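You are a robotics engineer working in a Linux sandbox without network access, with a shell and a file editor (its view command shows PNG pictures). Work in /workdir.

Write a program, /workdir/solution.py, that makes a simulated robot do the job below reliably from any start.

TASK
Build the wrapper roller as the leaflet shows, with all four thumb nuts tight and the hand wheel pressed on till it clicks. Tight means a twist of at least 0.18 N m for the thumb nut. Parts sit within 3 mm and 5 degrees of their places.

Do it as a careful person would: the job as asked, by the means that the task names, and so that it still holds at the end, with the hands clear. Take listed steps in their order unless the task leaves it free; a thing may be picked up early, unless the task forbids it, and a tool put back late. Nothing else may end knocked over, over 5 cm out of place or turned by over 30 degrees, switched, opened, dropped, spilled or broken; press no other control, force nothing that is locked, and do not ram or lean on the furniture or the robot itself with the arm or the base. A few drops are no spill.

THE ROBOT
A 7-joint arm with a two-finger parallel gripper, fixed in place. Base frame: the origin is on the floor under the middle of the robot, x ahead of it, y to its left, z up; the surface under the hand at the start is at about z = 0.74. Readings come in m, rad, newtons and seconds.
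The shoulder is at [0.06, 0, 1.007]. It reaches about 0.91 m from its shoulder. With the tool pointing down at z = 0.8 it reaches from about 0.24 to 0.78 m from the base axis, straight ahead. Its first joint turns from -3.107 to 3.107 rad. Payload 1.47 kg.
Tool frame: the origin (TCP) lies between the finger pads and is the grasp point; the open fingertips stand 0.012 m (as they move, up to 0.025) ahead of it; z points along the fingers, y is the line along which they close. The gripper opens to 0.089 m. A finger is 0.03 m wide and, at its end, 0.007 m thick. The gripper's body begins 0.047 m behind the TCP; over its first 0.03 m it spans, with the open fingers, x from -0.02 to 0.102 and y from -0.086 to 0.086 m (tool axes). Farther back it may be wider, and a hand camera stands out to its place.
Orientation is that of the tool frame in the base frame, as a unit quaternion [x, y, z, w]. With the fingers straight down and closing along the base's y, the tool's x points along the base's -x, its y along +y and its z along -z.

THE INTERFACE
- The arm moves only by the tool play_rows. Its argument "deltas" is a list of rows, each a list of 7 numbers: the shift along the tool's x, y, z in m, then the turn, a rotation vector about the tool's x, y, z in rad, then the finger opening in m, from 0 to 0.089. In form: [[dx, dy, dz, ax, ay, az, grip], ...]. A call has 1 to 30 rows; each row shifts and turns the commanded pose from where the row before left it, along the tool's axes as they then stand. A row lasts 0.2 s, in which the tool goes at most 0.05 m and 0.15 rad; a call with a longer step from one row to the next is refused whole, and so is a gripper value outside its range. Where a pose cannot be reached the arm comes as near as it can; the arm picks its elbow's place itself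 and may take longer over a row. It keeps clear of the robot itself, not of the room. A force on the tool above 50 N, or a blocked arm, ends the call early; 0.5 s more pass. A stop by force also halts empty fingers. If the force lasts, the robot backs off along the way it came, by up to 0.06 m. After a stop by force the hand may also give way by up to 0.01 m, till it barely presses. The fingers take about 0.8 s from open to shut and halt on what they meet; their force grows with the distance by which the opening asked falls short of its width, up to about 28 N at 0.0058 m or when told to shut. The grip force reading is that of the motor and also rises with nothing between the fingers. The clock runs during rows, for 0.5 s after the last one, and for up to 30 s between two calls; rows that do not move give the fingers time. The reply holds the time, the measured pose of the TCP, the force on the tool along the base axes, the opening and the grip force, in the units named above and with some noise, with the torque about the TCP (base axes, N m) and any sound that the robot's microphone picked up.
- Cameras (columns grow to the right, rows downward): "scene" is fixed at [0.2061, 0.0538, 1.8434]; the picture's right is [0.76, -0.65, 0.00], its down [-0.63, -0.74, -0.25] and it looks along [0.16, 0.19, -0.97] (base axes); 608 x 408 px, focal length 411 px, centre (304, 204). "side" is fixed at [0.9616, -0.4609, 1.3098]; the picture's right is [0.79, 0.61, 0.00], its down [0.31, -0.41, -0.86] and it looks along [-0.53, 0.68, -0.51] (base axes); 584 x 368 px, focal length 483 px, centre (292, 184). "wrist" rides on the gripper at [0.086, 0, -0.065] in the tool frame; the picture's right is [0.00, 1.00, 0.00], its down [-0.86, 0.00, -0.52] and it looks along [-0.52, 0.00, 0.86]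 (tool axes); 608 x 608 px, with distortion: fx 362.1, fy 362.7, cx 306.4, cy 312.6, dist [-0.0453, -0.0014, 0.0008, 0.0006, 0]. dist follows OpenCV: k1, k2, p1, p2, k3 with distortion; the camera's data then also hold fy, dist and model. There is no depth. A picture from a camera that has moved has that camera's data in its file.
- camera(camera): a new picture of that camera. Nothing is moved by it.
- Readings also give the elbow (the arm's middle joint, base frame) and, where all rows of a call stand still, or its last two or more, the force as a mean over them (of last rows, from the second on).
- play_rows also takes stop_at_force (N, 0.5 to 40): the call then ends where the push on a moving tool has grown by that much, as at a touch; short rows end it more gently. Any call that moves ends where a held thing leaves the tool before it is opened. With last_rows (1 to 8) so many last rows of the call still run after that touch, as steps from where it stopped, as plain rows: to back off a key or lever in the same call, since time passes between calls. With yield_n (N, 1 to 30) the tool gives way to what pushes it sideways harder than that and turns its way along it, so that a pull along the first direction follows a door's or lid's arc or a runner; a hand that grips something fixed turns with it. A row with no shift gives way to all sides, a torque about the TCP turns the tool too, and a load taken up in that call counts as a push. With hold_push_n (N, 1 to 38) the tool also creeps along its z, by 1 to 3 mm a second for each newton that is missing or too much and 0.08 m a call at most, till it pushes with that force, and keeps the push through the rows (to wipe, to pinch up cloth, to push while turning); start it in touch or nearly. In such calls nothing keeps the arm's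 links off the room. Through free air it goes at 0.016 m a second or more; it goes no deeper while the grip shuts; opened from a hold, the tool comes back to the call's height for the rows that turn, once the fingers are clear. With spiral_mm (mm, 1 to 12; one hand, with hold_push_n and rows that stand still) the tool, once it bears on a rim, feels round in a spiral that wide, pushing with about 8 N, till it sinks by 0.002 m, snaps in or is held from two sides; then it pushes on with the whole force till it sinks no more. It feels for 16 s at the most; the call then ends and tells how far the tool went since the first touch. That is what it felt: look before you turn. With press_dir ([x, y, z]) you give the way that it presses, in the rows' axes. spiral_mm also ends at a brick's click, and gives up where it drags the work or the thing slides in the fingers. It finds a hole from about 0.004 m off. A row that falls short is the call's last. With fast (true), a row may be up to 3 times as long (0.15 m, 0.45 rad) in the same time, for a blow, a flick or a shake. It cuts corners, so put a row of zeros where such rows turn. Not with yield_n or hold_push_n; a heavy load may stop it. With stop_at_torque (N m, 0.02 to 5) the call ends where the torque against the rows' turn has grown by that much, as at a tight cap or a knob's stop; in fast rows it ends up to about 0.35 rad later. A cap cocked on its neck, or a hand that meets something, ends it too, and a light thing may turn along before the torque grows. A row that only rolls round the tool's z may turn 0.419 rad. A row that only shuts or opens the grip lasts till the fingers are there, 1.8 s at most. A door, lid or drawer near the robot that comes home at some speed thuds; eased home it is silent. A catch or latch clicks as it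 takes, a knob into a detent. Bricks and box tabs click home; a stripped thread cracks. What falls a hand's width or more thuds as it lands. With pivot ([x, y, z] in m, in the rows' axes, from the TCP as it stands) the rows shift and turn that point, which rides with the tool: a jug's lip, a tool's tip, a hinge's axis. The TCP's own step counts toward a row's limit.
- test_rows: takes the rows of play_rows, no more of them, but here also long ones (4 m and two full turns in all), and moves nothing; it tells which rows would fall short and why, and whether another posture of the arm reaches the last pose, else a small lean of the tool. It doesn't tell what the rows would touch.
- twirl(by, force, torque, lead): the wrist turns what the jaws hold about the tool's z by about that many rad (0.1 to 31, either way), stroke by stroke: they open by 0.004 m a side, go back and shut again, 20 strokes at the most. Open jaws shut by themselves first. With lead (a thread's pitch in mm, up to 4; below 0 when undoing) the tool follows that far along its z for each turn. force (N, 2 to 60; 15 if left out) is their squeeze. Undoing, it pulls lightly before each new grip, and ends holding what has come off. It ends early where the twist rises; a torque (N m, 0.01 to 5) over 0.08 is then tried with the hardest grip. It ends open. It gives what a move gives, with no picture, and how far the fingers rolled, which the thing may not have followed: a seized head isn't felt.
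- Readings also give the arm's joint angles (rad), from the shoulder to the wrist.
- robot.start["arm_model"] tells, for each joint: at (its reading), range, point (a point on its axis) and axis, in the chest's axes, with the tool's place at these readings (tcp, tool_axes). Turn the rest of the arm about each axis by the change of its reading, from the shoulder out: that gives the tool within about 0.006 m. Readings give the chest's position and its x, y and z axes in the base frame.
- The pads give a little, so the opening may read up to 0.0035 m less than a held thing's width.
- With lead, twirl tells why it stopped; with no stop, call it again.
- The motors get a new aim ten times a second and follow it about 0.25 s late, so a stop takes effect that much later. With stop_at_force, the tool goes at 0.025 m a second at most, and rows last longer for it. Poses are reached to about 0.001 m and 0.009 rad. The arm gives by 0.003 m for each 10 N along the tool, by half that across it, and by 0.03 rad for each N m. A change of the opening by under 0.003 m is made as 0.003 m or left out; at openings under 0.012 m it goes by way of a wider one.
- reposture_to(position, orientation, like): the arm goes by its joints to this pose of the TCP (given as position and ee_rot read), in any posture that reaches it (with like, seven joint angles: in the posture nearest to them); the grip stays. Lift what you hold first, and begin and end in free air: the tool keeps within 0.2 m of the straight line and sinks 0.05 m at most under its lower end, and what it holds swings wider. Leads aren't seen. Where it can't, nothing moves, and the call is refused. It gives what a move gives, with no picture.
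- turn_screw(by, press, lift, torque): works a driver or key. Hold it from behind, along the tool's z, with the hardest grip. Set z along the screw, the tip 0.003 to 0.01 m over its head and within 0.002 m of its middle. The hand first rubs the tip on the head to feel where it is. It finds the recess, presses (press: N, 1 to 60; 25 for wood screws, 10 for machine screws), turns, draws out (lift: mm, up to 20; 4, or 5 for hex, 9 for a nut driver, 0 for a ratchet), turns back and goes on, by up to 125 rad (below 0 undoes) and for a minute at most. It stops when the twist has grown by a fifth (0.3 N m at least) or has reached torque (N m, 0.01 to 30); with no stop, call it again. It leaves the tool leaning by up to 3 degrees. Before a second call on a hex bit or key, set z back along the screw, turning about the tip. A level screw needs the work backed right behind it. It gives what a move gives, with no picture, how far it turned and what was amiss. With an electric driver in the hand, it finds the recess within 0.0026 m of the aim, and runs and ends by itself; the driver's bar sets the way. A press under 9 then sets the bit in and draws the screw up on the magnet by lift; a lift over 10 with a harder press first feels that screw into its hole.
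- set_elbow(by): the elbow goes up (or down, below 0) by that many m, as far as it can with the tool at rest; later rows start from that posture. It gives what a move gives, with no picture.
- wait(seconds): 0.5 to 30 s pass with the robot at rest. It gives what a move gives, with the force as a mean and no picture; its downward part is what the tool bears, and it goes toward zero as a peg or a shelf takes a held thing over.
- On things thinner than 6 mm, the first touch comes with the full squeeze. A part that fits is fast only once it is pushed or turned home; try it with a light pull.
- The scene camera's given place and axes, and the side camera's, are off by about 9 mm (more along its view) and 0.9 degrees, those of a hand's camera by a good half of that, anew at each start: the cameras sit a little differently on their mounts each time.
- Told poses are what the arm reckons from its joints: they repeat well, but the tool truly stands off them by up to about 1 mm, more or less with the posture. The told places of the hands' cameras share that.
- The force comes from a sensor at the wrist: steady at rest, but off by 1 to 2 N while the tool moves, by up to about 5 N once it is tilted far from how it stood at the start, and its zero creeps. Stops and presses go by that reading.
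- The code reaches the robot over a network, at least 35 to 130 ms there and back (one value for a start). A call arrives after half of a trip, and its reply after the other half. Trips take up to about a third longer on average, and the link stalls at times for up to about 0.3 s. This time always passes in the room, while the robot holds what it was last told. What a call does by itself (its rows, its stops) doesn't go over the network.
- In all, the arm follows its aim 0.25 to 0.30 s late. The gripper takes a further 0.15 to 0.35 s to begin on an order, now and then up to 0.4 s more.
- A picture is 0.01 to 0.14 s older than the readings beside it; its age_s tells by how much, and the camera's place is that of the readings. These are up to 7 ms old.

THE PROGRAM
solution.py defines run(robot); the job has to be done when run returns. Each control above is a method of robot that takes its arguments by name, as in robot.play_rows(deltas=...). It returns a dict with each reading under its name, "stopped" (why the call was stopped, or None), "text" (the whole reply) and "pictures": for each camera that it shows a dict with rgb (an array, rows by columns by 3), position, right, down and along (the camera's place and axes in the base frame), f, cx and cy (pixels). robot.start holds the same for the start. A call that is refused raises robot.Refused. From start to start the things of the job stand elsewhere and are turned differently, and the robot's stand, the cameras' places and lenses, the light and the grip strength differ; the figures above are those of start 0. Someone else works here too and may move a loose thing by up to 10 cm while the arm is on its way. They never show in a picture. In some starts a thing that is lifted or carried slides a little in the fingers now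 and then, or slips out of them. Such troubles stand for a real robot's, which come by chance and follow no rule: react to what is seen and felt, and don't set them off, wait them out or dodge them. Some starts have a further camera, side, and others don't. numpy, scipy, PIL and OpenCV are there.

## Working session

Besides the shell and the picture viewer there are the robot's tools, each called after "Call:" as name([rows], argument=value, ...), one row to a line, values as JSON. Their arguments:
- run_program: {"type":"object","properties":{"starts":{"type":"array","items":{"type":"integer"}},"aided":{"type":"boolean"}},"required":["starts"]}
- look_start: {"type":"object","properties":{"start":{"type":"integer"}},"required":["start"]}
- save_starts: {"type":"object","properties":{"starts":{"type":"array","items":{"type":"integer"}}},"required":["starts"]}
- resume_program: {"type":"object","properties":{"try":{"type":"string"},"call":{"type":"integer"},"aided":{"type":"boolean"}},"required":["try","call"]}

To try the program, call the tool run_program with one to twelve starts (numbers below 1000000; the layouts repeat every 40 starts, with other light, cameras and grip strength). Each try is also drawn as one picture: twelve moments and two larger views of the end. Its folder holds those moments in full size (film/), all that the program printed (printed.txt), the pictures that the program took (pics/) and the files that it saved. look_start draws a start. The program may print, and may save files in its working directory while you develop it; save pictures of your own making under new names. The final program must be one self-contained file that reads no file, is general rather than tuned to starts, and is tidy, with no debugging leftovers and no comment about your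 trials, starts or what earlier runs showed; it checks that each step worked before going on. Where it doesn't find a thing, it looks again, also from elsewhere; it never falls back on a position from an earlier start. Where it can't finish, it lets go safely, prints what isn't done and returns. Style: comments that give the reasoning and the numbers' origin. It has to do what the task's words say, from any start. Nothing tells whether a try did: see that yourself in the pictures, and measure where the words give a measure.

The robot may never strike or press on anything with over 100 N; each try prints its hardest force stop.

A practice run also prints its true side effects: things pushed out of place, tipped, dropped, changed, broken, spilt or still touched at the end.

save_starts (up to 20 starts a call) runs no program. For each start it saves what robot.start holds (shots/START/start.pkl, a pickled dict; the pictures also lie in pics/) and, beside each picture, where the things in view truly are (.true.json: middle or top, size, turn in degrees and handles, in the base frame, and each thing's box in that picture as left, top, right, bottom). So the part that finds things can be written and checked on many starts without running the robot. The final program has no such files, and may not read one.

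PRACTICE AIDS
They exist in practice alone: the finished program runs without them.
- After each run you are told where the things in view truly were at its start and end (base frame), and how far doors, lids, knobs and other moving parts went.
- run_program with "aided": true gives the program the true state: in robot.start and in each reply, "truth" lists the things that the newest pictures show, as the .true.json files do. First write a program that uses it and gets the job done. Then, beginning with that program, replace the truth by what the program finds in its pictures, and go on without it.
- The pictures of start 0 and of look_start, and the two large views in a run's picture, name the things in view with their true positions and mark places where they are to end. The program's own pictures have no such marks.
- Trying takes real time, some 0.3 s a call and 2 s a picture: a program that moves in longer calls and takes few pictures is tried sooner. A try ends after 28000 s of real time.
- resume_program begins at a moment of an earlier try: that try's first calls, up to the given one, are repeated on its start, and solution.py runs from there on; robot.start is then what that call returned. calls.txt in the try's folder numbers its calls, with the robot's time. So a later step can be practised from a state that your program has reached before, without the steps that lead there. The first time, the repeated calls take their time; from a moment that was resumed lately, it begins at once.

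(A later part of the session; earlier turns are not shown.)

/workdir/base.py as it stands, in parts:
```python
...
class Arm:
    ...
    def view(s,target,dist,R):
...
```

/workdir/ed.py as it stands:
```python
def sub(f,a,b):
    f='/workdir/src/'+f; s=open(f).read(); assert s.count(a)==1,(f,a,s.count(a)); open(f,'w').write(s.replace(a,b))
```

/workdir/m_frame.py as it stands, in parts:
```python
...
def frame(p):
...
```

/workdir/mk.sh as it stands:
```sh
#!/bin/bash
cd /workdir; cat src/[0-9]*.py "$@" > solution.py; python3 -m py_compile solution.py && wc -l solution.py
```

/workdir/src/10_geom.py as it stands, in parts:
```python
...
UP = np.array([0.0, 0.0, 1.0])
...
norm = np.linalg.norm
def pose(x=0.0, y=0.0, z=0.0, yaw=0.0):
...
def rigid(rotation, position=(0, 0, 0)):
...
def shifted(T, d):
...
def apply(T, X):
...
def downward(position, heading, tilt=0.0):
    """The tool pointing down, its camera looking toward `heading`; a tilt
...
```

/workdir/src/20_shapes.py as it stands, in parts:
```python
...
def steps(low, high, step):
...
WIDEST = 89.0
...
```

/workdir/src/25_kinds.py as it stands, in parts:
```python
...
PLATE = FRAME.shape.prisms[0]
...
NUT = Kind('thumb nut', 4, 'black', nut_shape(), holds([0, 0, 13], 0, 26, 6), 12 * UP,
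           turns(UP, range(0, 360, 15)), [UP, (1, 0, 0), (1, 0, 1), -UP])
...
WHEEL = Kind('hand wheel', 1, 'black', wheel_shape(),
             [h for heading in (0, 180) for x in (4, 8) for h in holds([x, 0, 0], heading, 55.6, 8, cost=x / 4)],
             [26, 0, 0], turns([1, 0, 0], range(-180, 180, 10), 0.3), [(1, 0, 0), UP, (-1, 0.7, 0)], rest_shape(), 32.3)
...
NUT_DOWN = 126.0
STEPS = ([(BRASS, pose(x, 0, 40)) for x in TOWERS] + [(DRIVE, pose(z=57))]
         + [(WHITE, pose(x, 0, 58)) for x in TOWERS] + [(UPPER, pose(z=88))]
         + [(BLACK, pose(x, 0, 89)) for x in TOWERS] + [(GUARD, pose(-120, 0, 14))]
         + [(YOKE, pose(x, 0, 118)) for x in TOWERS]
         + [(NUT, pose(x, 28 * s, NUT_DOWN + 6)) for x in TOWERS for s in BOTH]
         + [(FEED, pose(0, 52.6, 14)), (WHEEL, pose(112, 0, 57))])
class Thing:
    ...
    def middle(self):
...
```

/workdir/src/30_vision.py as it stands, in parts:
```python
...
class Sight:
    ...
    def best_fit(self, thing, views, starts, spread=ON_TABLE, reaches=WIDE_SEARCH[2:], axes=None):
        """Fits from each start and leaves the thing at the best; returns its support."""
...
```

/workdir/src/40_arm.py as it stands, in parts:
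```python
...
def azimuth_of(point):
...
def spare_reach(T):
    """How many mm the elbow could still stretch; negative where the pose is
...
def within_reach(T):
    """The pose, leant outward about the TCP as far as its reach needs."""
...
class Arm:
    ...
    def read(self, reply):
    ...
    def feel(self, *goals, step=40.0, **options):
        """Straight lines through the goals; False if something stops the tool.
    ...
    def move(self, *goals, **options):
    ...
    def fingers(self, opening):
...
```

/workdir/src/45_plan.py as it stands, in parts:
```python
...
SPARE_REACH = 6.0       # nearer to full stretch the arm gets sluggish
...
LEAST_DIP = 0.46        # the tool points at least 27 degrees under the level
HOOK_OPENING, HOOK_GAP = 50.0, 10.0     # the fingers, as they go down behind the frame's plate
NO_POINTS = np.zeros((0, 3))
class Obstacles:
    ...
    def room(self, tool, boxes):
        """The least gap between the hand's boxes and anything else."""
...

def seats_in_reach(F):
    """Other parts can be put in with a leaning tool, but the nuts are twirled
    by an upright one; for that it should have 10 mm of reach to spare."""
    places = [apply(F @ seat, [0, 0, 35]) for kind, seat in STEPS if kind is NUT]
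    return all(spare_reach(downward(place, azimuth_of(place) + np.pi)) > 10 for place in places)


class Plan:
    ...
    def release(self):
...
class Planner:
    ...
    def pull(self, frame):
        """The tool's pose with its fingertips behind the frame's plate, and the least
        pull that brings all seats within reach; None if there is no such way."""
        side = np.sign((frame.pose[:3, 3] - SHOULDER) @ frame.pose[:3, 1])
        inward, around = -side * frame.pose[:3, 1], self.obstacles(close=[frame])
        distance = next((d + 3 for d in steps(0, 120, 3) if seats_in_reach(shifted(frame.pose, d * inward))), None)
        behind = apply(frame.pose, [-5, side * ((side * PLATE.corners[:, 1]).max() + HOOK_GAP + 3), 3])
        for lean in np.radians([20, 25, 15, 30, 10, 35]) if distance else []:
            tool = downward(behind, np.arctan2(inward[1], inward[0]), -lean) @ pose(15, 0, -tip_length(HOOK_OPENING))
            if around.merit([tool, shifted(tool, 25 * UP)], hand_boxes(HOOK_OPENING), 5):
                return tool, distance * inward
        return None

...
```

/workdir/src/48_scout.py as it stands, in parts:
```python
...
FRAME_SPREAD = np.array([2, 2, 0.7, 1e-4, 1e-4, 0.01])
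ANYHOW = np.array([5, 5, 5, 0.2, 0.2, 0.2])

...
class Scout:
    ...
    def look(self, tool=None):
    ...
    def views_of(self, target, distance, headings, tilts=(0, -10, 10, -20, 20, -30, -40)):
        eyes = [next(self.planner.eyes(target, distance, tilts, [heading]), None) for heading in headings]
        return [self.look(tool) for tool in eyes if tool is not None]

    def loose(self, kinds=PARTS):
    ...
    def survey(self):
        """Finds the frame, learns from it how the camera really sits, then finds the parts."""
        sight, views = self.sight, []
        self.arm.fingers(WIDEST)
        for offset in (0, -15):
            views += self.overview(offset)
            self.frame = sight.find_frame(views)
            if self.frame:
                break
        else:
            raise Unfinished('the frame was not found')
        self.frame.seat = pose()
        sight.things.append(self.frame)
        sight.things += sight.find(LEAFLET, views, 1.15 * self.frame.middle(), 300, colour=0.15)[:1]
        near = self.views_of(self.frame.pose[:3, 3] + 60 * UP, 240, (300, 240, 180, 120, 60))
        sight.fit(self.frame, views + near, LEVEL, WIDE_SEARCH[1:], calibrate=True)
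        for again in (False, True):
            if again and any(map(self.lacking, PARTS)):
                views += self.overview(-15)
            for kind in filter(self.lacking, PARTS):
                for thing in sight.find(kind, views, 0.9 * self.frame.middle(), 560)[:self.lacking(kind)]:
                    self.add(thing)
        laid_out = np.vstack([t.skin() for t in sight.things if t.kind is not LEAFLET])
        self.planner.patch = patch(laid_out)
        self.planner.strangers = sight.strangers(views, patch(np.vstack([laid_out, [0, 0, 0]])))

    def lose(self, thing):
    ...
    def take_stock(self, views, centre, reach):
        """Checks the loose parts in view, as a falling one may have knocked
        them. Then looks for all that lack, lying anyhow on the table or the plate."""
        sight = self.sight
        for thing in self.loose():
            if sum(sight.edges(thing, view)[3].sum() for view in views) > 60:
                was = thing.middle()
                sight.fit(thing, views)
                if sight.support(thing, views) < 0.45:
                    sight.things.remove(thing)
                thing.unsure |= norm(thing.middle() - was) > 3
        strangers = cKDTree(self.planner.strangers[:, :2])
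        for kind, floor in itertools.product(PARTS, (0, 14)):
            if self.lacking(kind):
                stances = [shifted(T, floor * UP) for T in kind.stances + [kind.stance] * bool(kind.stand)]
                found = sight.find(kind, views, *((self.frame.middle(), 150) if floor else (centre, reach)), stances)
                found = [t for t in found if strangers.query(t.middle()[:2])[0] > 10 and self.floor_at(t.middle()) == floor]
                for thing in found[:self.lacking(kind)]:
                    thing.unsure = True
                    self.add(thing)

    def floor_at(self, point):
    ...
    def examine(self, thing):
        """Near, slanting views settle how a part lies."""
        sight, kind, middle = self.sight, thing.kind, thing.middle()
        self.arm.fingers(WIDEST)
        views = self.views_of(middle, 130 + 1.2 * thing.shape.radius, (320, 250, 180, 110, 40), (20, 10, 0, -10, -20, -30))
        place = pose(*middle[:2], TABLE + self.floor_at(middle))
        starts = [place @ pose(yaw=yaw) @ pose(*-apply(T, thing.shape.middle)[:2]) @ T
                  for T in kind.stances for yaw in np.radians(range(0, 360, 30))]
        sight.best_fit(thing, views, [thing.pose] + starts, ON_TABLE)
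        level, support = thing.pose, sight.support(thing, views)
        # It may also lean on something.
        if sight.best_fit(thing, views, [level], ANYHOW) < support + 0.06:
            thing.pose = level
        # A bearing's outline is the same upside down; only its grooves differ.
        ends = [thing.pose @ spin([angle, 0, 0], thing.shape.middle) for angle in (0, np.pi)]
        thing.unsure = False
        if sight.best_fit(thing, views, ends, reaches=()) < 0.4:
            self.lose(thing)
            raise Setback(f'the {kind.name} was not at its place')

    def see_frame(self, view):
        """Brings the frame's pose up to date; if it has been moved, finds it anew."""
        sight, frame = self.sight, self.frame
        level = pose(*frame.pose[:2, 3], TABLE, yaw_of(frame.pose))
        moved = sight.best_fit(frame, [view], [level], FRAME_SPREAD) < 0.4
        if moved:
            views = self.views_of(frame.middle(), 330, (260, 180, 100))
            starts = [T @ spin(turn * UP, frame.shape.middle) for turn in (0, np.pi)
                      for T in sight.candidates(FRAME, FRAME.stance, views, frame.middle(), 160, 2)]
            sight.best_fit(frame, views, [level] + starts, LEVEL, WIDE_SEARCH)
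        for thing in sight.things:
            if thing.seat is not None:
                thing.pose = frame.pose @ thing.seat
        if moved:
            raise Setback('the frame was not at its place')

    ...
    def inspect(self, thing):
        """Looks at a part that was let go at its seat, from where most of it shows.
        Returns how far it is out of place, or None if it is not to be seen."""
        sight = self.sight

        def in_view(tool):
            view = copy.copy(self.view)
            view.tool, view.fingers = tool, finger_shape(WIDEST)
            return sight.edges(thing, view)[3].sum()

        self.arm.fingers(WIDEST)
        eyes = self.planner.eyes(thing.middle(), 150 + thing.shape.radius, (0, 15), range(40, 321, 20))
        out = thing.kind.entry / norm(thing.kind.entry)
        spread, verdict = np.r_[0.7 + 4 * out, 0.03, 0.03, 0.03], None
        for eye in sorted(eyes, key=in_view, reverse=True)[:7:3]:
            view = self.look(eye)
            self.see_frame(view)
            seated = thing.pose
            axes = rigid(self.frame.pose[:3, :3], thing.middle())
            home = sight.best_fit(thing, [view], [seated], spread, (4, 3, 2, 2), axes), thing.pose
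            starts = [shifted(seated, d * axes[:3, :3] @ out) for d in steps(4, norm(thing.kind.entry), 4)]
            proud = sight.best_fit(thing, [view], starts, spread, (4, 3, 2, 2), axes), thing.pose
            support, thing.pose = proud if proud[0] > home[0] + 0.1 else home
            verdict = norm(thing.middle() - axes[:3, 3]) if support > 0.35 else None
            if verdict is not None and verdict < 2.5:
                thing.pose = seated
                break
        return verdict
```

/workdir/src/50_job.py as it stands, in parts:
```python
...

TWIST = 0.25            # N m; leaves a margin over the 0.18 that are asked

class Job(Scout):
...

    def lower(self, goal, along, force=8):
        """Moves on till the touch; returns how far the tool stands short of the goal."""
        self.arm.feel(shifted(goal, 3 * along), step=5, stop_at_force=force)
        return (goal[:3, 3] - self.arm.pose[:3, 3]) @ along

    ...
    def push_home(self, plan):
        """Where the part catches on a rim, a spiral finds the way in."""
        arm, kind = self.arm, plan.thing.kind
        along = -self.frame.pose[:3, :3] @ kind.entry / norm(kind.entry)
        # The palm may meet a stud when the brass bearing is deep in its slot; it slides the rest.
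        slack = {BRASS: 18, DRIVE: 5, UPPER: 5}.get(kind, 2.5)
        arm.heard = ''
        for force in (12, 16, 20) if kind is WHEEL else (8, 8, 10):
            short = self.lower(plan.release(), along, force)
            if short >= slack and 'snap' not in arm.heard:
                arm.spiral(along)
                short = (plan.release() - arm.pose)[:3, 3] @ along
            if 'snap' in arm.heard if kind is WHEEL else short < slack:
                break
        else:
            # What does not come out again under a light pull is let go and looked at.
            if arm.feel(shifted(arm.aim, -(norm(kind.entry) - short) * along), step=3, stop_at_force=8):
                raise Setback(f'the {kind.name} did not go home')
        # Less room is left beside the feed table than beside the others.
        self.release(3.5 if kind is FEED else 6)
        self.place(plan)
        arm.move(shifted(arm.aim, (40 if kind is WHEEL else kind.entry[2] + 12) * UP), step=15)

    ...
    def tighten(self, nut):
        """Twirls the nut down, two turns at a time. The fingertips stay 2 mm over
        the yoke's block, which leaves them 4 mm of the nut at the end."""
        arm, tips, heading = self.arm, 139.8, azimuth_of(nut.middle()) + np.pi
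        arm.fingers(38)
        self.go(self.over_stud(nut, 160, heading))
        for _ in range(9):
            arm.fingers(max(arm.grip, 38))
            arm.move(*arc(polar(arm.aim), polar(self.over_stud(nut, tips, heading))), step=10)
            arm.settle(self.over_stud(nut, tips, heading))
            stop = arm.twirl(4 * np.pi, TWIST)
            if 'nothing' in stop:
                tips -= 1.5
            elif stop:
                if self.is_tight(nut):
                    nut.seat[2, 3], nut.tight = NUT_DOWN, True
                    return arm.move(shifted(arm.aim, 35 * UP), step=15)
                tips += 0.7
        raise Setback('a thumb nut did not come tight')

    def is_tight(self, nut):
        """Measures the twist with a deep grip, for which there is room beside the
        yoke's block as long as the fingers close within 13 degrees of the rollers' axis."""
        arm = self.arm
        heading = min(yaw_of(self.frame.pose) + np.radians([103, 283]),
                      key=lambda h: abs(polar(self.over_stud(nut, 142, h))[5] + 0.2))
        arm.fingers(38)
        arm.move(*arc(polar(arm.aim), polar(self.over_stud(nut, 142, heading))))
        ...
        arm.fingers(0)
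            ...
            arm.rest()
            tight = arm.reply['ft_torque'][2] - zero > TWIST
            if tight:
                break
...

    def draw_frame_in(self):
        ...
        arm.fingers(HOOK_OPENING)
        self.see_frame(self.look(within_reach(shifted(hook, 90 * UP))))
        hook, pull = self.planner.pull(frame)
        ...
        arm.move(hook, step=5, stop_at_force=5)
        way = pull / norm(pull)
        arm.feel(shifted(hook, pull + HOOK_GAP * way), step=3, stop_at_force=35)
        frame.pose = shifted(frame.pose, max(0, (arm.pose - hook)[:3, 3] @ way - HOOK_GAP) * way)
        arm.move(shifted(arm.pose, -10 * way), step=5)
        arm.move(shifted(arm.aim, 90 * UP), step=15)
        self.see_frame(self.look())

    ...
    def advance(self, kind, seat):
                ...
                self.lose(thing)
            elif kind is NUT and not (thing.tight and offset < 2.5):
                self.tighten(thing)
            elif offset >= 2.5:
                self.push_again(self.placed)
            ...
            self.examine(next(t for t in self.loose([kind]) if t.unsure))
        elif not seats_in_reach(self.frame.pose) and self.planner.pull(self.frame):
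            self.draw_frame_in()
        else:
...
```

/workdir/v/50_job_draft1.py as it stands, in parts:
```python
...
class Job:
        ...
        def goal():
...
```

Call:
resume_program(try="023_start17", call=111, aided=true)

```text
start 17: the program ran to its end; ended at 211 s after 36 calls; force stops 0; side effects: none; picture: runs/025_start17/film.png
truly, at the start (base frame, m): red roller frame middle [0.662, 0.334, 0.809], turned -43.0 degrees; brass bearing middle [0.241, 0.51, 0.749], turned -18.0 degrees; brass bearing middle [0.225, 0.439, 0.749], turned -158.0 degrees; white bearing middle [0.364, 0.439, 0.755], turned -43.0 degrees; white bearing middle [0.427, 0.392, 0.755], turned -134.0 degrees; black bearing middle [0.325, 0.339, 0.754], turned -158.0 degrees; black bearing middle [0.489, 0.316, 0.754], turned 46.0 degrees; drive roller middle [0.427, 0.554, 0.761], turned -52.0 degrees; upper roller middle [0.468, 0.599, 0.761], turned -52.0 degrees; steel yoke middle [0.273, 0.391, 0.75], turned -26.0 degrees; steel yoke middle [0.617, 0.028, 0.75], turned -109.0 degrees; feed table middle [0.87, 0.121, 0.777], turned -119.0 degrees; teal gear guard middle [0.585, 0.197, 0.79], turned -95.0 degrees; thumb nut middle [0.752, 0.153, 0.749], turned 65.0 degrees; thumb nut middle [0.521, 0.12, 0.749], turned -11.0 degrees; thumb nut middle [0.476, 0.241, 0.749], turned -167.0 degrees
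truly, at the end (base frame, m): red roller frame middle [0.647, 0.318, 0.809], turned -43.0 degrees; brass bearing middle [0.241, 0.51, 0.749], turned -18.0 degrees; brass bearing middle [0.225, 0.439, 0.749], turned -158.0 degrees; white bearing middle [0.364, 0.439, 0.755], turned -43.0 degrees; white bearing middle [0.427, 0.392, 0.755], turned -134.0 degrees; black bearing middle [0.325, 0.339, 0.754], turned -158.0 degrees; black bearing middle [0.399, 0.284, 0.754], turned 137.0 degrees; drive roller middle [0.427, 0.554, 0.761], turned -52.0 degrees; upper roller middle [0.468, 0.599, 0.761], turned -52.0 degrees; steel yoke middle [0.273, 0.391, 0.75], turned -26.0 degrees; steel yoke middle [0.617, 0.028, 0.75], turned -109.0 degrees; feed table middle [0.87, 0.121, 0.777], turned -119.0 degrees; teal gear guard middle [0.585, 0.197, 0.79], turned -95.0 degrees; thumb nut middle [0.752, 0.153, 0.749], turned 65.0 degrees; thumb nut middle [0.521, 0.12, 0.749], turned -11.0 degrees; thumb nut middle [0.476, 0.241, 0.749], turned -167.0 degrees
5.0 z-0.6 F -0.1 -0.2 None fr 0.0 [ 0. -0. -0.]
8.1 z0.8 F -3.6 -0.5 None fr 0.0 [-0.2  0.3  0.2]
9.2 z2.1 F -12.9 -1.3 None fr 0.0 [-0.2  0.9  0.3]
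12.8 z4.0 F -15.8 0.6 None fr 2.8 [-0.1  1.5 -0. ]
15.8 z4.9 F -17.1 2.5 None fr 5.7 [-0.1  1.6  0. ]
17.9 z5.2 F -21.1 5.2 None fr 7.8 [-0.2  2.2 -0.1]
20.7 z5.8 F -23.0 8.4 None fr 9.9 [-0.3  2.7 -0.1]
23.8 z6.6 F -24.8 11.5 None fr 12.7 [-0.3  3.2 -0.2]
26.0 z6.8 F -28.3 14.9 None fr 14.1 [-0.3  3.7 -0.1]
28.2 z6.8 F -0.7 -0.5 stopped in row 3: the arm was blocked (hand on something outside); the commanded pose is now the measured one fr 16.3 [-0.5  4.4 -0.1]
28.7 z7.1 F -8.9 2.0 None fr 16.3 [-0.7  5.2 -0.1]
29.1 z7.2 F -17.1 3.3 None fr 16.3 [-0.6  6.  -0.1]
30.3 z7.6 F -21.0 7.5 None fr 17.7 [-0.7  6.7 -0.2]
32.5 z7.8 F -24.6 11.3 None fr 19.1 [-0.7  7.3 -0.2]
34.3 z8.2 F -27.1 15.8 None fr 20.5 [-0.9  8.  -0.4]
35.9 z8.3 F -1.0 0.0 stopped in row 3: the arm was blocked (hand on something outside); the commanded pose is now the measured one fr 21.9 [-0.8  9.  -0.3]
21.3 z23.2 F -0.1 -0.7 None fr 21.9 [-0.9  8.7 -0.3]
21.0 z52.6 F 0.1 -0.5 None fr 21.9 [-0.8  8.6 -0.3]
```

```bash
cd /workdir; python3 - <<'EOF'
from ed import sub
sub('45_plan.py','''def seats_in_reach(F):
    """Other parts can be put in with a leaning tool, but the nuts are twirled
    by an upright one; for that it should have 10 mm of reach to spare."""
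    places = [apply(F @ seat, [0, 0, 35]) for kind, seat in STEPS if kind is NUT]
    return all(spare_reach(downward(place, azimuth_of(place) + np.pi)) > 10 for place in places)
''','''def reach_to_nuts(F):
    """The reach to spare at the farthest nut of a frame at this pose. Other parts
    can be put in with a leaning tool, but the nuts are twirled by an upright one."""
    places = [apply(F @ seat, [0, 0, 35]) for kind, seat in STEPS if kind is NUT]
    return min(spare_reach(downward(place, azimuth_of(place) + np.pi)) for place in places)
''')
sub('45_plan.py','''        distance = next((d + 3 for d in steps(0, 120, 3) if seats_in_reach(shifted(frame.pose, d * inward))), None)
        behind = apply(frame.pose, [-5, side * ((side * PLATE.corners[:, 1]).max() + HOOK_GAP + 3), 3])
''','''        distance = next((d for d in range(2, 140, 2) if reach_to_nuts(shifted(frame.pose, d * inward)) > 10), None)
        behind = apply(frame.pose, [-5, side * ((side * PLATE.corners[:, 1]).max() + 13), 2.5])
''')
sub('45_plan.py','''HOOK_OPENING, HOOK_GAP = 50.0, 10.0     # the fingers, as they go down behind the frame's plate''','''HOOK_OPENING = 50.0     # the fingers, as they go down behind the frame's plate''')
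sub('45_plan.py','''        """The tool's pose with its fingertips behind the frame's plate, and the least
        pull that brings all seats within reach; None if there is no such way."""''','''        """The tool's pose with its fingertips 13 mm behind the frame's plate, and the
        least pull that brings all nuts within reach; None if there is no such way."""''')
sub('50_job.py','''        way = pull / norm(pull)
        arm.feel(shifted(hook, pull + HOOK_GAP * way), step=3, stop_at_force=35)
        frame.pose = shifted(frame.pose, max(0, (arm.pose - hook)[:3, 3] @ way - HOOK_GAP) * way)
        arm.move(shifted(arm.pose, -10 * way), step=5)
''','''        # The stretched arm gives by 10 mm and rides up on the plate, so strokes are short.
        way, stroke = pull / norm(pull), min(norm(pull), 16)
        arm.feel(shifted(hook, (17 + 1.3 * stroke) * way), step=3, stop_at_force=35)
        frame.pose = shifted(frame.pose, stroke * way)
        arm.move(shifted(arm.aim, -18 * way + 6 * UP), step=5)
''')
sub('50_job.py','''        elif not seats_in_reach(self.frame.pose) and self.planner.pull(self.frame):''','''        elif reach_to_nuts(self.frame.pose) < SPARE_REACH and self.planner.pull(self.frame):''')
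sub('50_job.py','''            thing.unsure = True
            raise
''','''            self.lose(thing)
            raise
''')
sub('50_job.py','''    def lower(self, goal, along, force=8):
        """Moves on till the touch; returns how far the tool stands short of the goal."""
        self.arm.feel(shifted(goal, 3 * along), step=5, stop_at_force=force)
''','''    def lower(self, goal, along, force, beyond=3):
        """Moves on till the touch; returns how far the tool stands short of the goal."""
        self.arm.feel(shifted(goal, beyond * along), step=5, stop_at_force=force)
''')
sub('50_job.py','''            short = self.lower(plan.release(), along, force)
''','''            short = self.lower(plan.release(), along, force, force / 2 if kind is WHEEL else 3)
''')
sub('50_job.py','''                if self.is_tight(nut):
                    nut.seat[2, 3], nut.tight = NUT_DOWN, True
                    return arm.move(shifted(arm.aim, 35 * UP), step=15)
''','''                nut.seat[2, 3], nut.tight = NUT_DOWN, self.is_tight(nut)
                if nut.tight:
                    return arm.move(shifted(arm.aim, 35 * UP), step=15)
''')
sub('50_job.py','''zero > TWIST
''','''zero > TIGHT
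''')
sub('50_job.py','''TWIST = 0.25            # N m; leaves a margin over the 0.18 that are asked''','''TWIST = 0.26            # N m that a nut is twirled to; 0.18 are asked
TIGHT = 0.21            # N m that it must then be seen to bear: 0.18 and the sensor's noise''')
sub('48_scout.py','''        eyes = [next(self.planner.eyes(target, distance, tilts, [heading]), None) for heading in headings]
        return [self.look(tool) for tool in eyes if tool is not None]
''','''        """A view from each heading, from farther off where there is no room."""
        eyes = [next((tool for more in (0, 35, 70, 110) for tool in self.planner.eyes(target, distance + more, tilts, [heading])),
                     None) for heading in headings]
        return [self.look(tool) for tool in eyes if tool is not None]
''')
s=open('src/48_scout.py').read(); i=s.index("        self.arm.fingers(WIDEST)\n        eyes = self.planner.eyes(thing.middle(), 150")
s=s[:i]+'''        self.arm.fingers(WIDEST)
        eyes = [tool for distance in (150, 220) for tool in self.planner.eyes(
            thing.middle(), distance + thing.shape.radius, (-20, 0, 15), range(40, 321, 20))]
        eyes.sort(key=in_view, reverse=True)
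        out = thing.kind.entry / norm(thing.kind.entry)
        spread, views, offset = np.r_[0.7 + 4 * out, 0.03, 0.03, 0.03], [], None
        while eyes and len(views) < 3:
            # One view leaves the distance open, so in doubt others from elsewhere are added.
            views.append(self.look(eyes[0]))
            eyes = [tool for tool in eyes if tool[:3, 0] @ self.view.tool[:3, 0] < 0.5]
            self.see_frame(views)
            seated, axes = thing.pose, rigid(self.frame.pose[:3, :3], thing.middle())
            home = sight.best_fit(thing, views, [seated], spread, (4, 3, 2, 2), axes), thing.pose
            starts = [shifted(seated, d * axes[:3, :3] @ out) for d in steps(4, norm(thing.kind.entry), 4)]
            proud = sight.best_fit(thing, views, starts, spread, (4, 3, 2, 2), axes), thing.pose
            support, thing.pose = proud if proud[0] > home[0] + 0.1 else home
            offset = norm(thing.middle() - axes[:3, 3]) if support > 0.33 else None
            if offset is not None and offset < 2:
                break
        if offset is not None and offset < IN_PLACE:
            thing.pose = self.frame.pose @ thing.seat
        return offset
'''
s=s.replace('def see_frame(self, view):','def see_frame(self, views):').replace('sight.best_fit(frame, [view], [level]','sight.best_fit(frame, views, [level]')
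s=s.replace('''ANYHOW =''','''IN_PLACE = 2.7          # mm; 3 are allowed
ANYHOW =''')
open('src/48_scout.py','w').write(s)
s=open('src/50_job.py').read()
s=s.replace('self.see_frame(view)','self.see_frame([view])').replace('self.see_frame(self.look(within_reach(shifted(hook, 90 * UP))))','self.see_frame([self.look(within_reach(shifted(hook, 90 * UP)))])').replace('self.see_frame(self.look())','self.see_frame([self.look()])')
s=s.replace('offset < 2.5','offset < IN_PLACE').replace('offset >= 2.5','offset >= IN_PLACE')
open('src/50_job.py','w').write(s)
EOF
./mk.sh src/x_log.py
```

```text
1815 solution.py
```

Call:
run_program(starts=[1,2,3,4,5,7,8,57])

```text
start 1: the program ran to its end; ended at 2353 s after 1221 calls; force stops 0; side effects: none; picture: runs/026_start1/film.png
truly, at the start (base frame, m): red roller frame middle [0.514, -0.244, 0.809], turned -91.0 degrees; brass bearing middle [0.406, -0.185, 0.749], turned 20.0 degrees; brass bearing middle [0.295, -0.245, 0.749], turned -37.0 degrees; white bearing middle [0.433, -0.042, 0.755], turned -75.0 degrees; white bearing middle [0.454, 0.148, 0.755], turned 150.0 degrees; black bearing middle [0.364, -0.245, 0.754], turned 165.0 degrees; black bearing middle [0.376, 0.025, 0.754], turned 108.0 degrees; drive roller middle [0.553, 0.054, 0.761], turned -94.0 degrees; upper roller middle [0.614, 0.061, 0.761], turned -94.0 degrees; steel yoke middle [0.313, -0.183, 0.75], turned 110.0 degrees; steel yoke middle [0.447, 0.043, 0.75], turned 140.0 degrees; feed table middle [0.557, -0.46, 0.777], turned 79.0 degrees; teal gear guard middle [0.466, -0.515, 0.79], turned -79.0 degrees; thumb nut middle [0.622, -0.314, 0.749], turned -27.0 degrees; thumb nut middle [0.368, -0.117, 0.749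], turned 51.0 degrees; thumb nut middle [0.411, -0.414, 0.749], turned -89.0 degrees
truly, at the end (base frame, m): red roller frame middle [0.512, -0.243, 0.809], turned -90.0 degrees; brass bearing middle [0.504, -0.337, 0.789], turned 90.0 degrees; brass bearing middle [0.503, -0.167, 0.789], turned -90.0 degrees; white bearing middle [0.504, -0.338, 0.813], turned -90.0 degrees; white bearing middle [0.502, -0.167, 0.813], turned 90.0 degrees; black bearing middle [0.504, -0.338, 0.843], turned -90.0 degrees; black bearing middle [0.503, -0.167, 0.843], turned 90.0 degrees; drive roller middle [0.503, -0.259, 0.797], turned 180.0 degrees; upper roller middle [0.503, -0.248, 0.828], turned 0.0 degrees; steel yoke middle [0.503, -0.338, 0.868], turned 90.0 degrees; steel yoke middle [0.503, -0.169, 0.868], turned 90.0 degrees; feed table middle [0.555, -0.252, 0.791], turned 90.0 degrees; teal gear guard middle [0.502, -0.139, 0.804], turned -90.0 degrees; thumb nut middle [0.476, -0.338, 0.875], turned 28.0 degrees; thumb nut middle [0.475, -0.168, 0.875], turned 10.0 degrees; thumb nut middle [0.532, -0.338, 0.875], turned -65.0 degrees
Setback: a part slipped out of the fingers
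The wrapper roller is built.

start 2: the program ran to its end; ended at 2672 s after 1380 calls; force stops 0; side effects: none; picture: runs/026_start2/film.png
truly, at the start (base frame, m): red roller frame middle [0.555, 0.239, 0.809], turned -42.0 degrees; brass bearing middle [0.136, 0.42, 0.749], turned 69.0 degrees; brass bearing middle [0.257, 0.286, 0.749], turned -25.0 degrees; white bearing middle [0.166, 0.499, 0.755], turned -69.0 degrees; white bearing middle [0.471, 0.434, 0.755], turned 36.0 degrees; black bearing middle [0.287, 0.372, 0.754], turned 52.0 degrees; black bearing middle [0.351, 0.173, 0.754], turned 134.0 degrees; drive roller middle [0.311, 0.478, 0.761], turned -29.0 degrees; upper roller middle [0.331, 0.536, 0.761], turned -29.0 degrees; steel yoke middle [0.502, 0.076, 0.75], turned -116.0 degrees; steel yoke middle [0.365, 0.303, 0.75], turned -66.0 degrees; feed table middle [0.763, 0.138, 0.777], turned -44.0 degrees; teal gear guard middle [0.467, 0.013, 0.79], turned 105.0 degrees; thumb nut middle [0.271, 0.2, 0.749], turned 8.0 degrees; thumb nut middle [0.675, 0.258, 0.749], turned 45.0 degrees; thumb nut middle [0.675, 0.095, 0.749], turned 173.0 degrees
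truly, at the end (base frame, m): red roller frame middle [0.551, 0.234, 0.809], turned -40.0 degrees; brass bearing middle [0.619, 0.167, 0.789], turned -40.0 degrees; brass bearing middle [0.488, 0.276, 0.789], turned -40.0 degrees; white bearing middle [0.619, 0.167, 0.813], turned 140.0 degrees; white bearing middle [0.487, 0.276, 0.813], turned -40.0 degrees; black bearing middle [0.619, 0.167, 0.843], turned -40.0 degrees; black bearing middle [0.487, 0.276, 0.843], turned 140.0 degrees; drive roller middle [0.558, 0.218, 0.797], turned 50.0 degrees; upper roller middle [0.549, 0.224, 0.828], turned -130.0 degrees; steel yoke middle [0.619, 0.166, 0.868], turned -40.0 degrees; steel yoke middle [0.488, 0.275, 0.868], turned -40.0 degrees; feed table middle [0.586, 0.261, 0.791], turned -40.0 degrees; teal gear guard middle [0.466, 0.294, 0.804], turned -38.0 degrees; thumb nut middle [0.601, 0.146, 0.875], turned -16.0 degrees; thumb nut middle [0.637, 0.189, 0.875], turned 9.0 degrees; thumb nut middle [0.506, 0.297, 0.875], turned 114.0 degrees
Setback: the fingers missed the white bearing
Setback: a part slipped out of the fingers
Setback: a part slipped out of the fingers
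The wrapper roller is built.

start 3: the program ran to its end; ended at 2347 s after 1151 calls; force stops 0; side effects: none; picture: runs/026_start3/film.png
truly, at the start (base frame, m): red roller frame middle [0.473, 0.331, 0.809], turned -45.0 degrees; brass bearing middle [0.307, 0.233, 0.749], turned 34.0 degrees; brass bearing middle [0.128, 0.418, 0.749], turned -97.0 degrees; white bearing middle [-0.002, 0.5, 0.755], turned -133.0 degrees; white bearing middle [0.189, 0.297, 0.755], turned -134.0 degrees; black bearing middle [0.269, 0.187, 0.754], turned -161.0 degrees; black bearing middle [0.159, 0.374, 0.754], turned 130.0 degrees; drive roller middle [0.24, 0.469, 0.761], turned -54.0 degrees; upper roller middle [0.283, 0.513, 0.761], turned -54.0 degrees; steel yoke middle [0.081, 0.563, 0.75], turned 126.0 degrees; steel yoke middle [0.458, 0.16, 0.75], turned -45.0 degrees; feed table middle [0.653, 0.177, 0.777], turned 115.0 degrees; teal gear guard middle [0.52, 0.116, 0.79], turned -157.0 degrees; thumb nut middle [0.535, 0.412, 0.749], turned -75.0 degrees; thumb nut middle [0.422, 0.022, 0.749], turned 9.0 degrees; thumb nut middle [0.227, 0.369, 0.749], turned -9.0 degrees
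truly, at the end (base frame, m): red roller frame middle [0.473, 0.337, 0.809], turned -49.0 degrees; brass bearing middle [0.417, 0.388, 0.789], turned -49.0 degrees; brass bearing middle [0.528, 0.26, 0.789], turned -49.0 degrees; white bearing middle [0.417, 0.388, 0.813], turned -49.0 degrees; white bearing middle [0.528, 0.259, 0.813], turned 131.0 degrees; black bearing middle [0.417, 0.388, 0.843], turned 131.0 degrees; black bearing middle [0.528, 0.259, 0.843], turned 131.0 degrees; drive roller middle [0.477, 0.319, 0.797], turned -139.0 degrees; upper roller middle [0.47, 0.326, 0.828], turned -139.0 degrees; steel yoke middle [0.417, 0.387, 0.868], turned 131.0 degrees; steel yoke middle [0.529, 0.259, 0.868], turned 131.0 degrees; feed table middle [0.513, 0.358, 0.791], turned 131.0 degrees; teal gear guard middle [0.399, 0.41, 0.804], turned -49.0 degrees; thumb nut middle [0.55, 0.278, 0.875], turned 164.0 degrees; thumb nut middle [0.396, 0.37, 0.875], turned 12.0 degrees; thumb nut middle [0.439, 0.406, 0.875], turned -56.0 degrees
Setback: the fingers missed the black bearing
The wrapper roller is built.

start 4: the program ran to its end; ended at 2248 s after 1132 calls; force stops 0; side effects: none; picture: runs/026_start4/film.png
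truly, at the start (base frame, m): red roller frame middle [0.543, 0.371, 0.809], turned -42.0 degrees; brass bearing middle [0.123, 0.481, 0.749], turned 72.0 degrees; brass bearing middle [0.423, 0.27, 0.749], turned 120.0 degrees; white bearing middle [0.201, 0.336, 0.755], turned 20.0 degrees; white bearing middle [0.208, 0.521, 0.755], turned -77.0 degrees; black bearing middle [0.272, 0.415, 0.754], turned -134.0 degrees; black bearing middle [0.211, 0.446, 0.754], turned 69.0 degrees; drive roller middle [0.271, 0.555, 0.761], turned -50.0 degrees; upper roller middle [0.31, 0.602, 0.761], turned -50.0 degrees; steel yoke middle [0.374, 0.364, 0.75], turned 70.0 degrees; steel yoke middle [0.485, 0.206, 0.75], turned 80.0 degrees; feed table middle [0.694, 0.162, 0.777], turned 153.0 degrees; teal gear guard middle [0.754, 0.232, 0.79], turned -3.0 degrees; thumb nut middle [0.35, 0.273, 0.749], turned 150.0 degrees; thumb nut middle [0.401, 0.156, 0.749], turned -20.0 degrees; thumb nut middle [0.519, 0.009, 0.749], turned -169.0 degrees
truly, at the end (base frame, m): red roller frame middle [0.541, 0.371, 0.809], turned -40.0 degrees; brass bearing middle [0.608, 0.303, 0.789], turned -41.0 degrees; brass bearing middle [0.478, 0.413, 0.789], turned 140.0 degrees; white bearing middle [0.608, 0.303, 0.813], turned -41.0 degrees; white bearing middle [0.478, 0.413, 0.813], turned -40.0 degrees; black bearing middle [0.478, 0.413, 0.843], turned 140.0 degrees; black bearing middle [0.608, 0.303, 0.843], turned 140.0 degrees; drive roller middle [0.548, 0.354, 0.797], turned 50.0 degrees; upper roller middle [0.54, 0.361, 0.828], turned -15.0 degrees; steel yoke middle [0.609, 0.303, 0.868], turned 140.0 degrees; steel yoke middle [0.479, 0.413, 0.868], turned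 140.0 degrees; feed table middle [0.577, 0.398, 0.791], turned 139.0 degrees; teal gear guard middle [0.458, 0.431, 0.804], turned -41.0 degrees; thumb nut middle [0.626, 0.325, 0.875], turned 136.0 degrees; thumb nut middle [0.497, 0.435, 0.875], turned -31.0 degrees; thumb nut middle [0.461, 0.392, 0.875], turned -142.0 degrees
Setback: the fingers missed the black bearing
The wrapper roller is built.

start 5: the program ran to its end; ended at 2318 s after 1175 calls; force stops 0; side effects: none; picture: runs/026_start5/film.png
truly, at the start (base frame, m): red roller frame middle [0.54, -0.181, 0.809], turned -91.0 degrees; brass bearing middle [0.278, 0.256, 0.749], turned -87.0 degrees; brass bearing middle [0.454, -0.003, 0.749], turned -35.0 degrees; white bearing middle [0.339, 0.242, 0.755], turned 34.0 degrees; white bearing middle [0.371, 0.046, 0.755], turned 152.0 degrees; black bearing middle [0.413, -0.125, 0.754], turned 133.0 degrees; black bearing middle [0.36, -0.015, 0.754], turned 54.0 degrees; drive roller middle [0.527, 0.104, 0.761], turned -97.0 degrees; upper roller middle [0.588, 0.107, 0.761], turned -97.0 degrees; steel yoke middle [0.342, 0.107, 0.75], turned 114.0 degrees; steel yoke middle [0.306, -0.121, 0.75], turned -118.0 degrees; feed table middle [0.574, -0.526, 0.777], turned 87.0 degrees; teal gear guard middle [0.41, -0.249, 0.79], turned -120.0 degrees; thumb nut middle [0.363, -0.404, 0.749], turned -69.0 degrees; thumb nut middle [0.655, -0.341, 0.749], turned 153.0 degrees; thumb nut middle [0.6, -0.346, 0.749], turned -30.0 degrees
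truly, at the end (base frame, m): red roller frame middle [0.538, -0.18, 0.809], turned -91.0 degrees; brass bearing middle [0.528, -0.274, 0.789], turned 89.0 degrees; brass bearing middle [0.532, -0.104, 0.789], turned -91.0 degrees; white bearing middle [0.531, -0.104, 0.813], turned -91.0 degrees; white bearing middle [0.528, -0.274, 0.813], turned 89.0 degrees; black bearing middle [0.531, -0.104, 0.843], turned 89.0 degrees; black bearing middle [0.528, -0.274, 0.843], turned 89.0 degrees; drive roller middle [0.529, -0.195, 0.797], turned 0.0 degrees; upper roller middle [0.529, -0.186, 0.828], turned 180.0 degrees; steel yoke middle [0.528, -0.275, 0.868], turned 89.0 degrees; steel yoke middle [0.531, -0.105, 0.868], turned -91.0 degrees; feed table middle [0.582, -0.191, 0.791], turned 89.0 degrees; teal gear guard middle [0.532, -0.076, 0.804], turned -92.0 degrees; thumb nut middle [0.503, -0.104, 0.875], turned -44.0 degrees; thumb nut middle [0.5, -0.274, 0.875], turned -157.0 degrees; thumb nut middle [0.556, -0.275, 0.875], turned -90.0 degrees
The wrapper roller is built.

start 7: the program ran to its end; ended at 2185 s after 1139 calls; force stops 0; side effects: none; picture: runs/026_start7/film.png
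truly, at the start (base frame, m): red roller frame middle [0.508, 0.296, 0.809], turned -45.0 degrees; brass bearing middle [0.189, 0.296, 0.749], turned -19.0 degrees; brass bearing middle [0.334, 0.288, 0.749], turned -46.0 degrees; white bearing middle [0.28, 0.301, 0.755], turned -61.0 degrees; white bearing middle [0.161, 0.401, 0.755], turned 101.0 degrees; black bearing middle [0.084, 0.492, 0.754], turned 71.0 degrees; black bearing middle [0.262, 0.44, 0.754], turned -160.0 degrees; drive roller middle [0.329, 0.515, 0.761], turned -34.0 degrees; upper roller middle [0.354, 0.571, 0.761], turned -34.0 degrees; steel yoke middle [0.041, 0.432, 0.75], turned 80.0 degrees; steel yoke middle [0.668, 0.281, 0.75], turned -123.0 degrees; feed table middle [0.52, 0.076, 0.777], turned -135.0 degrees; teal gear guard middle [0.471, 0.167, 0.79], turned -111.0 degrees; thumb nut middle [0.27, 0.222, 0.749], turned 75.0 degrees; thumb nut middle [0.559, -0.019, 0.749], turned -123.0 degrees; thumb nut middle [0.402, 0.121, 0.749], turned -142.0 degrees
truly, at the end (base frame, m): red roller frame middle [0.502, 0.291, 0.809], turned -47.0 degrees; brass bearing middle [0.561, 0.216, 0.789], turned -47.0 degrees; brass bearing middle [0.445, 0.34, 0.789], turned -47.0 degrees; white bearing middle [0.56, 0.215, 0.813], turned -47.0 degrees; white bearing middle [0.445, 0.34, 0.813], turned 133.0 degrees; black bearing middle [0.561, 0.215, 0.843], turned 133.0 degrees; black bearing middle [0.445, 0.34, 0.843], turned 133.0 degrees; drive roller middle [0.507, 0.273, 0.797], turned 43.0 degrees; upper roller middle [0.5, 0.28, 0.828], turned -1.0 degrees; steel yoke middle [0.562, 0.215, 0.868], turned -47.0 degrees; steel yoke middle [0.446, 0.34, 0.868], turned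 -47.0 degrees; feed table middle [0.541, 0.313, 0.791], turned 133.0 degrees; teal gear guard middle [0.425, 0.36, 0.804], turned -47.0 degrees; thumb nut middle [0.425, 0.321, 0.875], turned 30.0 degrees; thumb nut middle [0.541, 0.196, 0.875], turned -33.0 degrees; thumb nut middle [0.466, 0.359, 0.875], turned -150.0 degrees
Setback: the frame was not at its place
Setback: a move was stopped: stopped in row 3: the force on the tool changed by as much as was asked; the commanded pose now lies on the row's line, as far along as the tool got
Setback: a move was stopped: stopped in row 3: the force on the tool changed by as much as was asked; the commanded pose now lies on the row's line, as far along as the tool got
The wrapper roller is built.

start 8: the program ran to its end; ended at 2332 s after 1164 calls; force stops 0; side effects: none; picture: runs/026_start8/film.png
truly, at the start (base frame, m): red roller frame middle [0.509, 0.336, 0.809], turned -37.0 degrees; brass bearing middle [0.006, 0.522, 0.749], turned 48.0 degrees; brass bearing middle [0.211, 0.334, 0.749], turned 31.0 degrees; white bearing middle [0.043, 0.492, 0.755], turned -34.0 degrees; white bearing middle [0.105, 0.403, 0.755], turned -27.0 degrees; black bearing middle [0.087, 0.606, 0.754], turned 68.0 degrees; black bearing middle [0.179, 0.441, 0.754], turned 47.0 degrees; drive roller middle [0.256, 0.542, 0.761], turned -40.0 degrees; upper roller middle [0.286, 0.595, 0.761], turned -40.0 degrees; steel yoke middle [0.289, 0.382, 0.75], turned -60.0 degrees; steel yoke middle [0.292, 0.294, 0.75], turned -16.0 degrees; feed table middle [0.656, 0.168, 0.777], turned 122.0 degrees; teal gear guard middle [0.702, 0.043, 0.79], turned -79.0 degrees; thumb nut middle [0.412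, 0.236, 0.749], turned 20.0 degrees; thumb nut middle [0.409, 0.486, 0.749], turned -124.0 degrees; thumb nut middle [0.448, 0.044, 0.749], turned 58.0 degrees
truly, at the end (base frame, m): red roller frame middle [0.505, 0.334, 0.809], turned -36.0 degrees; brass bearing middle [0.577, 0.272, 0.789], turned 144.0 degrees; brass bearing middle [0.439, 0.371, 0.789], turned -36.0 degrees; white bearing middle [0.577, 0.272, 0.813], turned -36.0 degrees; white bearing middle [0.439, 0.371, 0.813], turned -36.0 degrees; black bearing middle [0.439, 0.371, 0.843], turned -36.0 degrees; black bearing middle [0.577, 0.272, 0.843], turned -36.0 degrees; drive roller middle [0.513, 0.318, 0.797], turned -133.0 degrees; upper roller middle [0.504, 0.324, 0.828], turned -126.0 degrees; steel yoke middle [0.44, 0.371, 0.868], turned -36.0 degrees; steel yoke middle [0.578, 0.272, 0.868], turned -36.0 degrees; feed table middle [0.539, 0.364, 0.791], turned 144.0 degrees; teal gear guard middle [0.416, 0.388, 0.804], turned -36.0 degrees; thumb nut middle [0.423, 0.349, 0.875], turned 23.0 degrees; thumb nut middle [0.594, 0.295, 0.875], turned -162.0 degrees; thumb nut middle [0.455, 0.394, 0.875], turned 82.0 degrees
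The wrapper roller is built.

start 57: the program ran to its end; ended at 2429 s after 1256 calls; force stops 0; side effects: none; picture: runs/026_start57/film.png
truly, at the start (base frame, m): red roller frame middle [0.662, 0.334, 0.809], turned -43.0 degrees; brass bearing middle [0.241, 0.51, 0.749], turned -18.0 degrees; brass bearing middle [0.225, 0.439, 0.749], turned -158.0 degrees; white bearing middle [0.364, 0.439, 0.755], turned -43.0 degrees; white bearing middle [0.427, 0.392, 0.755], turned -134.0 degrees; black bearing middle [0.325, 0.339, 0.754], turned -158.0 degrees; black bearing middle [0.489, 0.316, 0.754], turned 46.0 degrees; drive roller middle [0.427, 0.554, 0.761], turned -52.0 degrees; upper roller middle [0.468, 0.599, 0.761], turned -52.0 degrees; steel yoke middle [0.273, 0.391, 0.75], turned -26.0 degrees; steel yoke middle [0.617, 0.028, 0.75], turned -109.0 degrees; feed table middle [0.87, 0.121, 0.777], turned -119.0 degrees; teal gear guard middle [0.585, 0.197, 0.79], turned -95.0 degrees; thumb nut middle [0.752, 0.153, 0.749], turned 65.0 degrees; thumb nut middle [0.521, 0.12, 0.749], turned -11.0 degrees; thumb nut middle [0.476, 0.241, 0.749], turned -167.0 degrees
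truly, at the end (base frame, m): red roller frame middle [0.626, 0.297, 0.809], turned -42.0 degrees; brass bearing middle [0.564, 0.342, 0.789], turned -42.0 degrees; brass bearing middle [0.69, 0.227, 0.789], turned 137.0 degrees; white bearing middle [0.69, 0.227, 0.813], turned -42.0 degrees; white bearing middle [0.564, 0.342, 0.813], turned 138.0 degrees; black bearing middle [0.564, 0.342, 0.843], turned 138.0 degrees; black bearing middle [0.69, 0.227, 0.843], turned 138.0 degrees; drive roller middle [0.631, 0.28, 0.797], turned 55.0 degrees; upper roller middle [0.623, 0.287, 0.828], turned -132.0 degrees; steel yoke middle [0.565, 0.341, 0.868], turned -42.0 degrees; steel yoke middle [0.691, 0.226, 0.868], turned -42.0 degrees; feed table middle [0.662, 0.323, 0.791], turned 138.0 degrees; teal gear guard middle [0.544, 0.361, 0.804], turned -42.0 degrees; thumb nut middle [0.671, 0.207, 0.875], turned -2.0 degrees; thumb nut middle [0.545, 0.321, 0.875], turned 2.0 degrees; thumb nut middle [0.583, 0.362, 0.875], turned -165.0 degrees
The wrapper roller is built.
```

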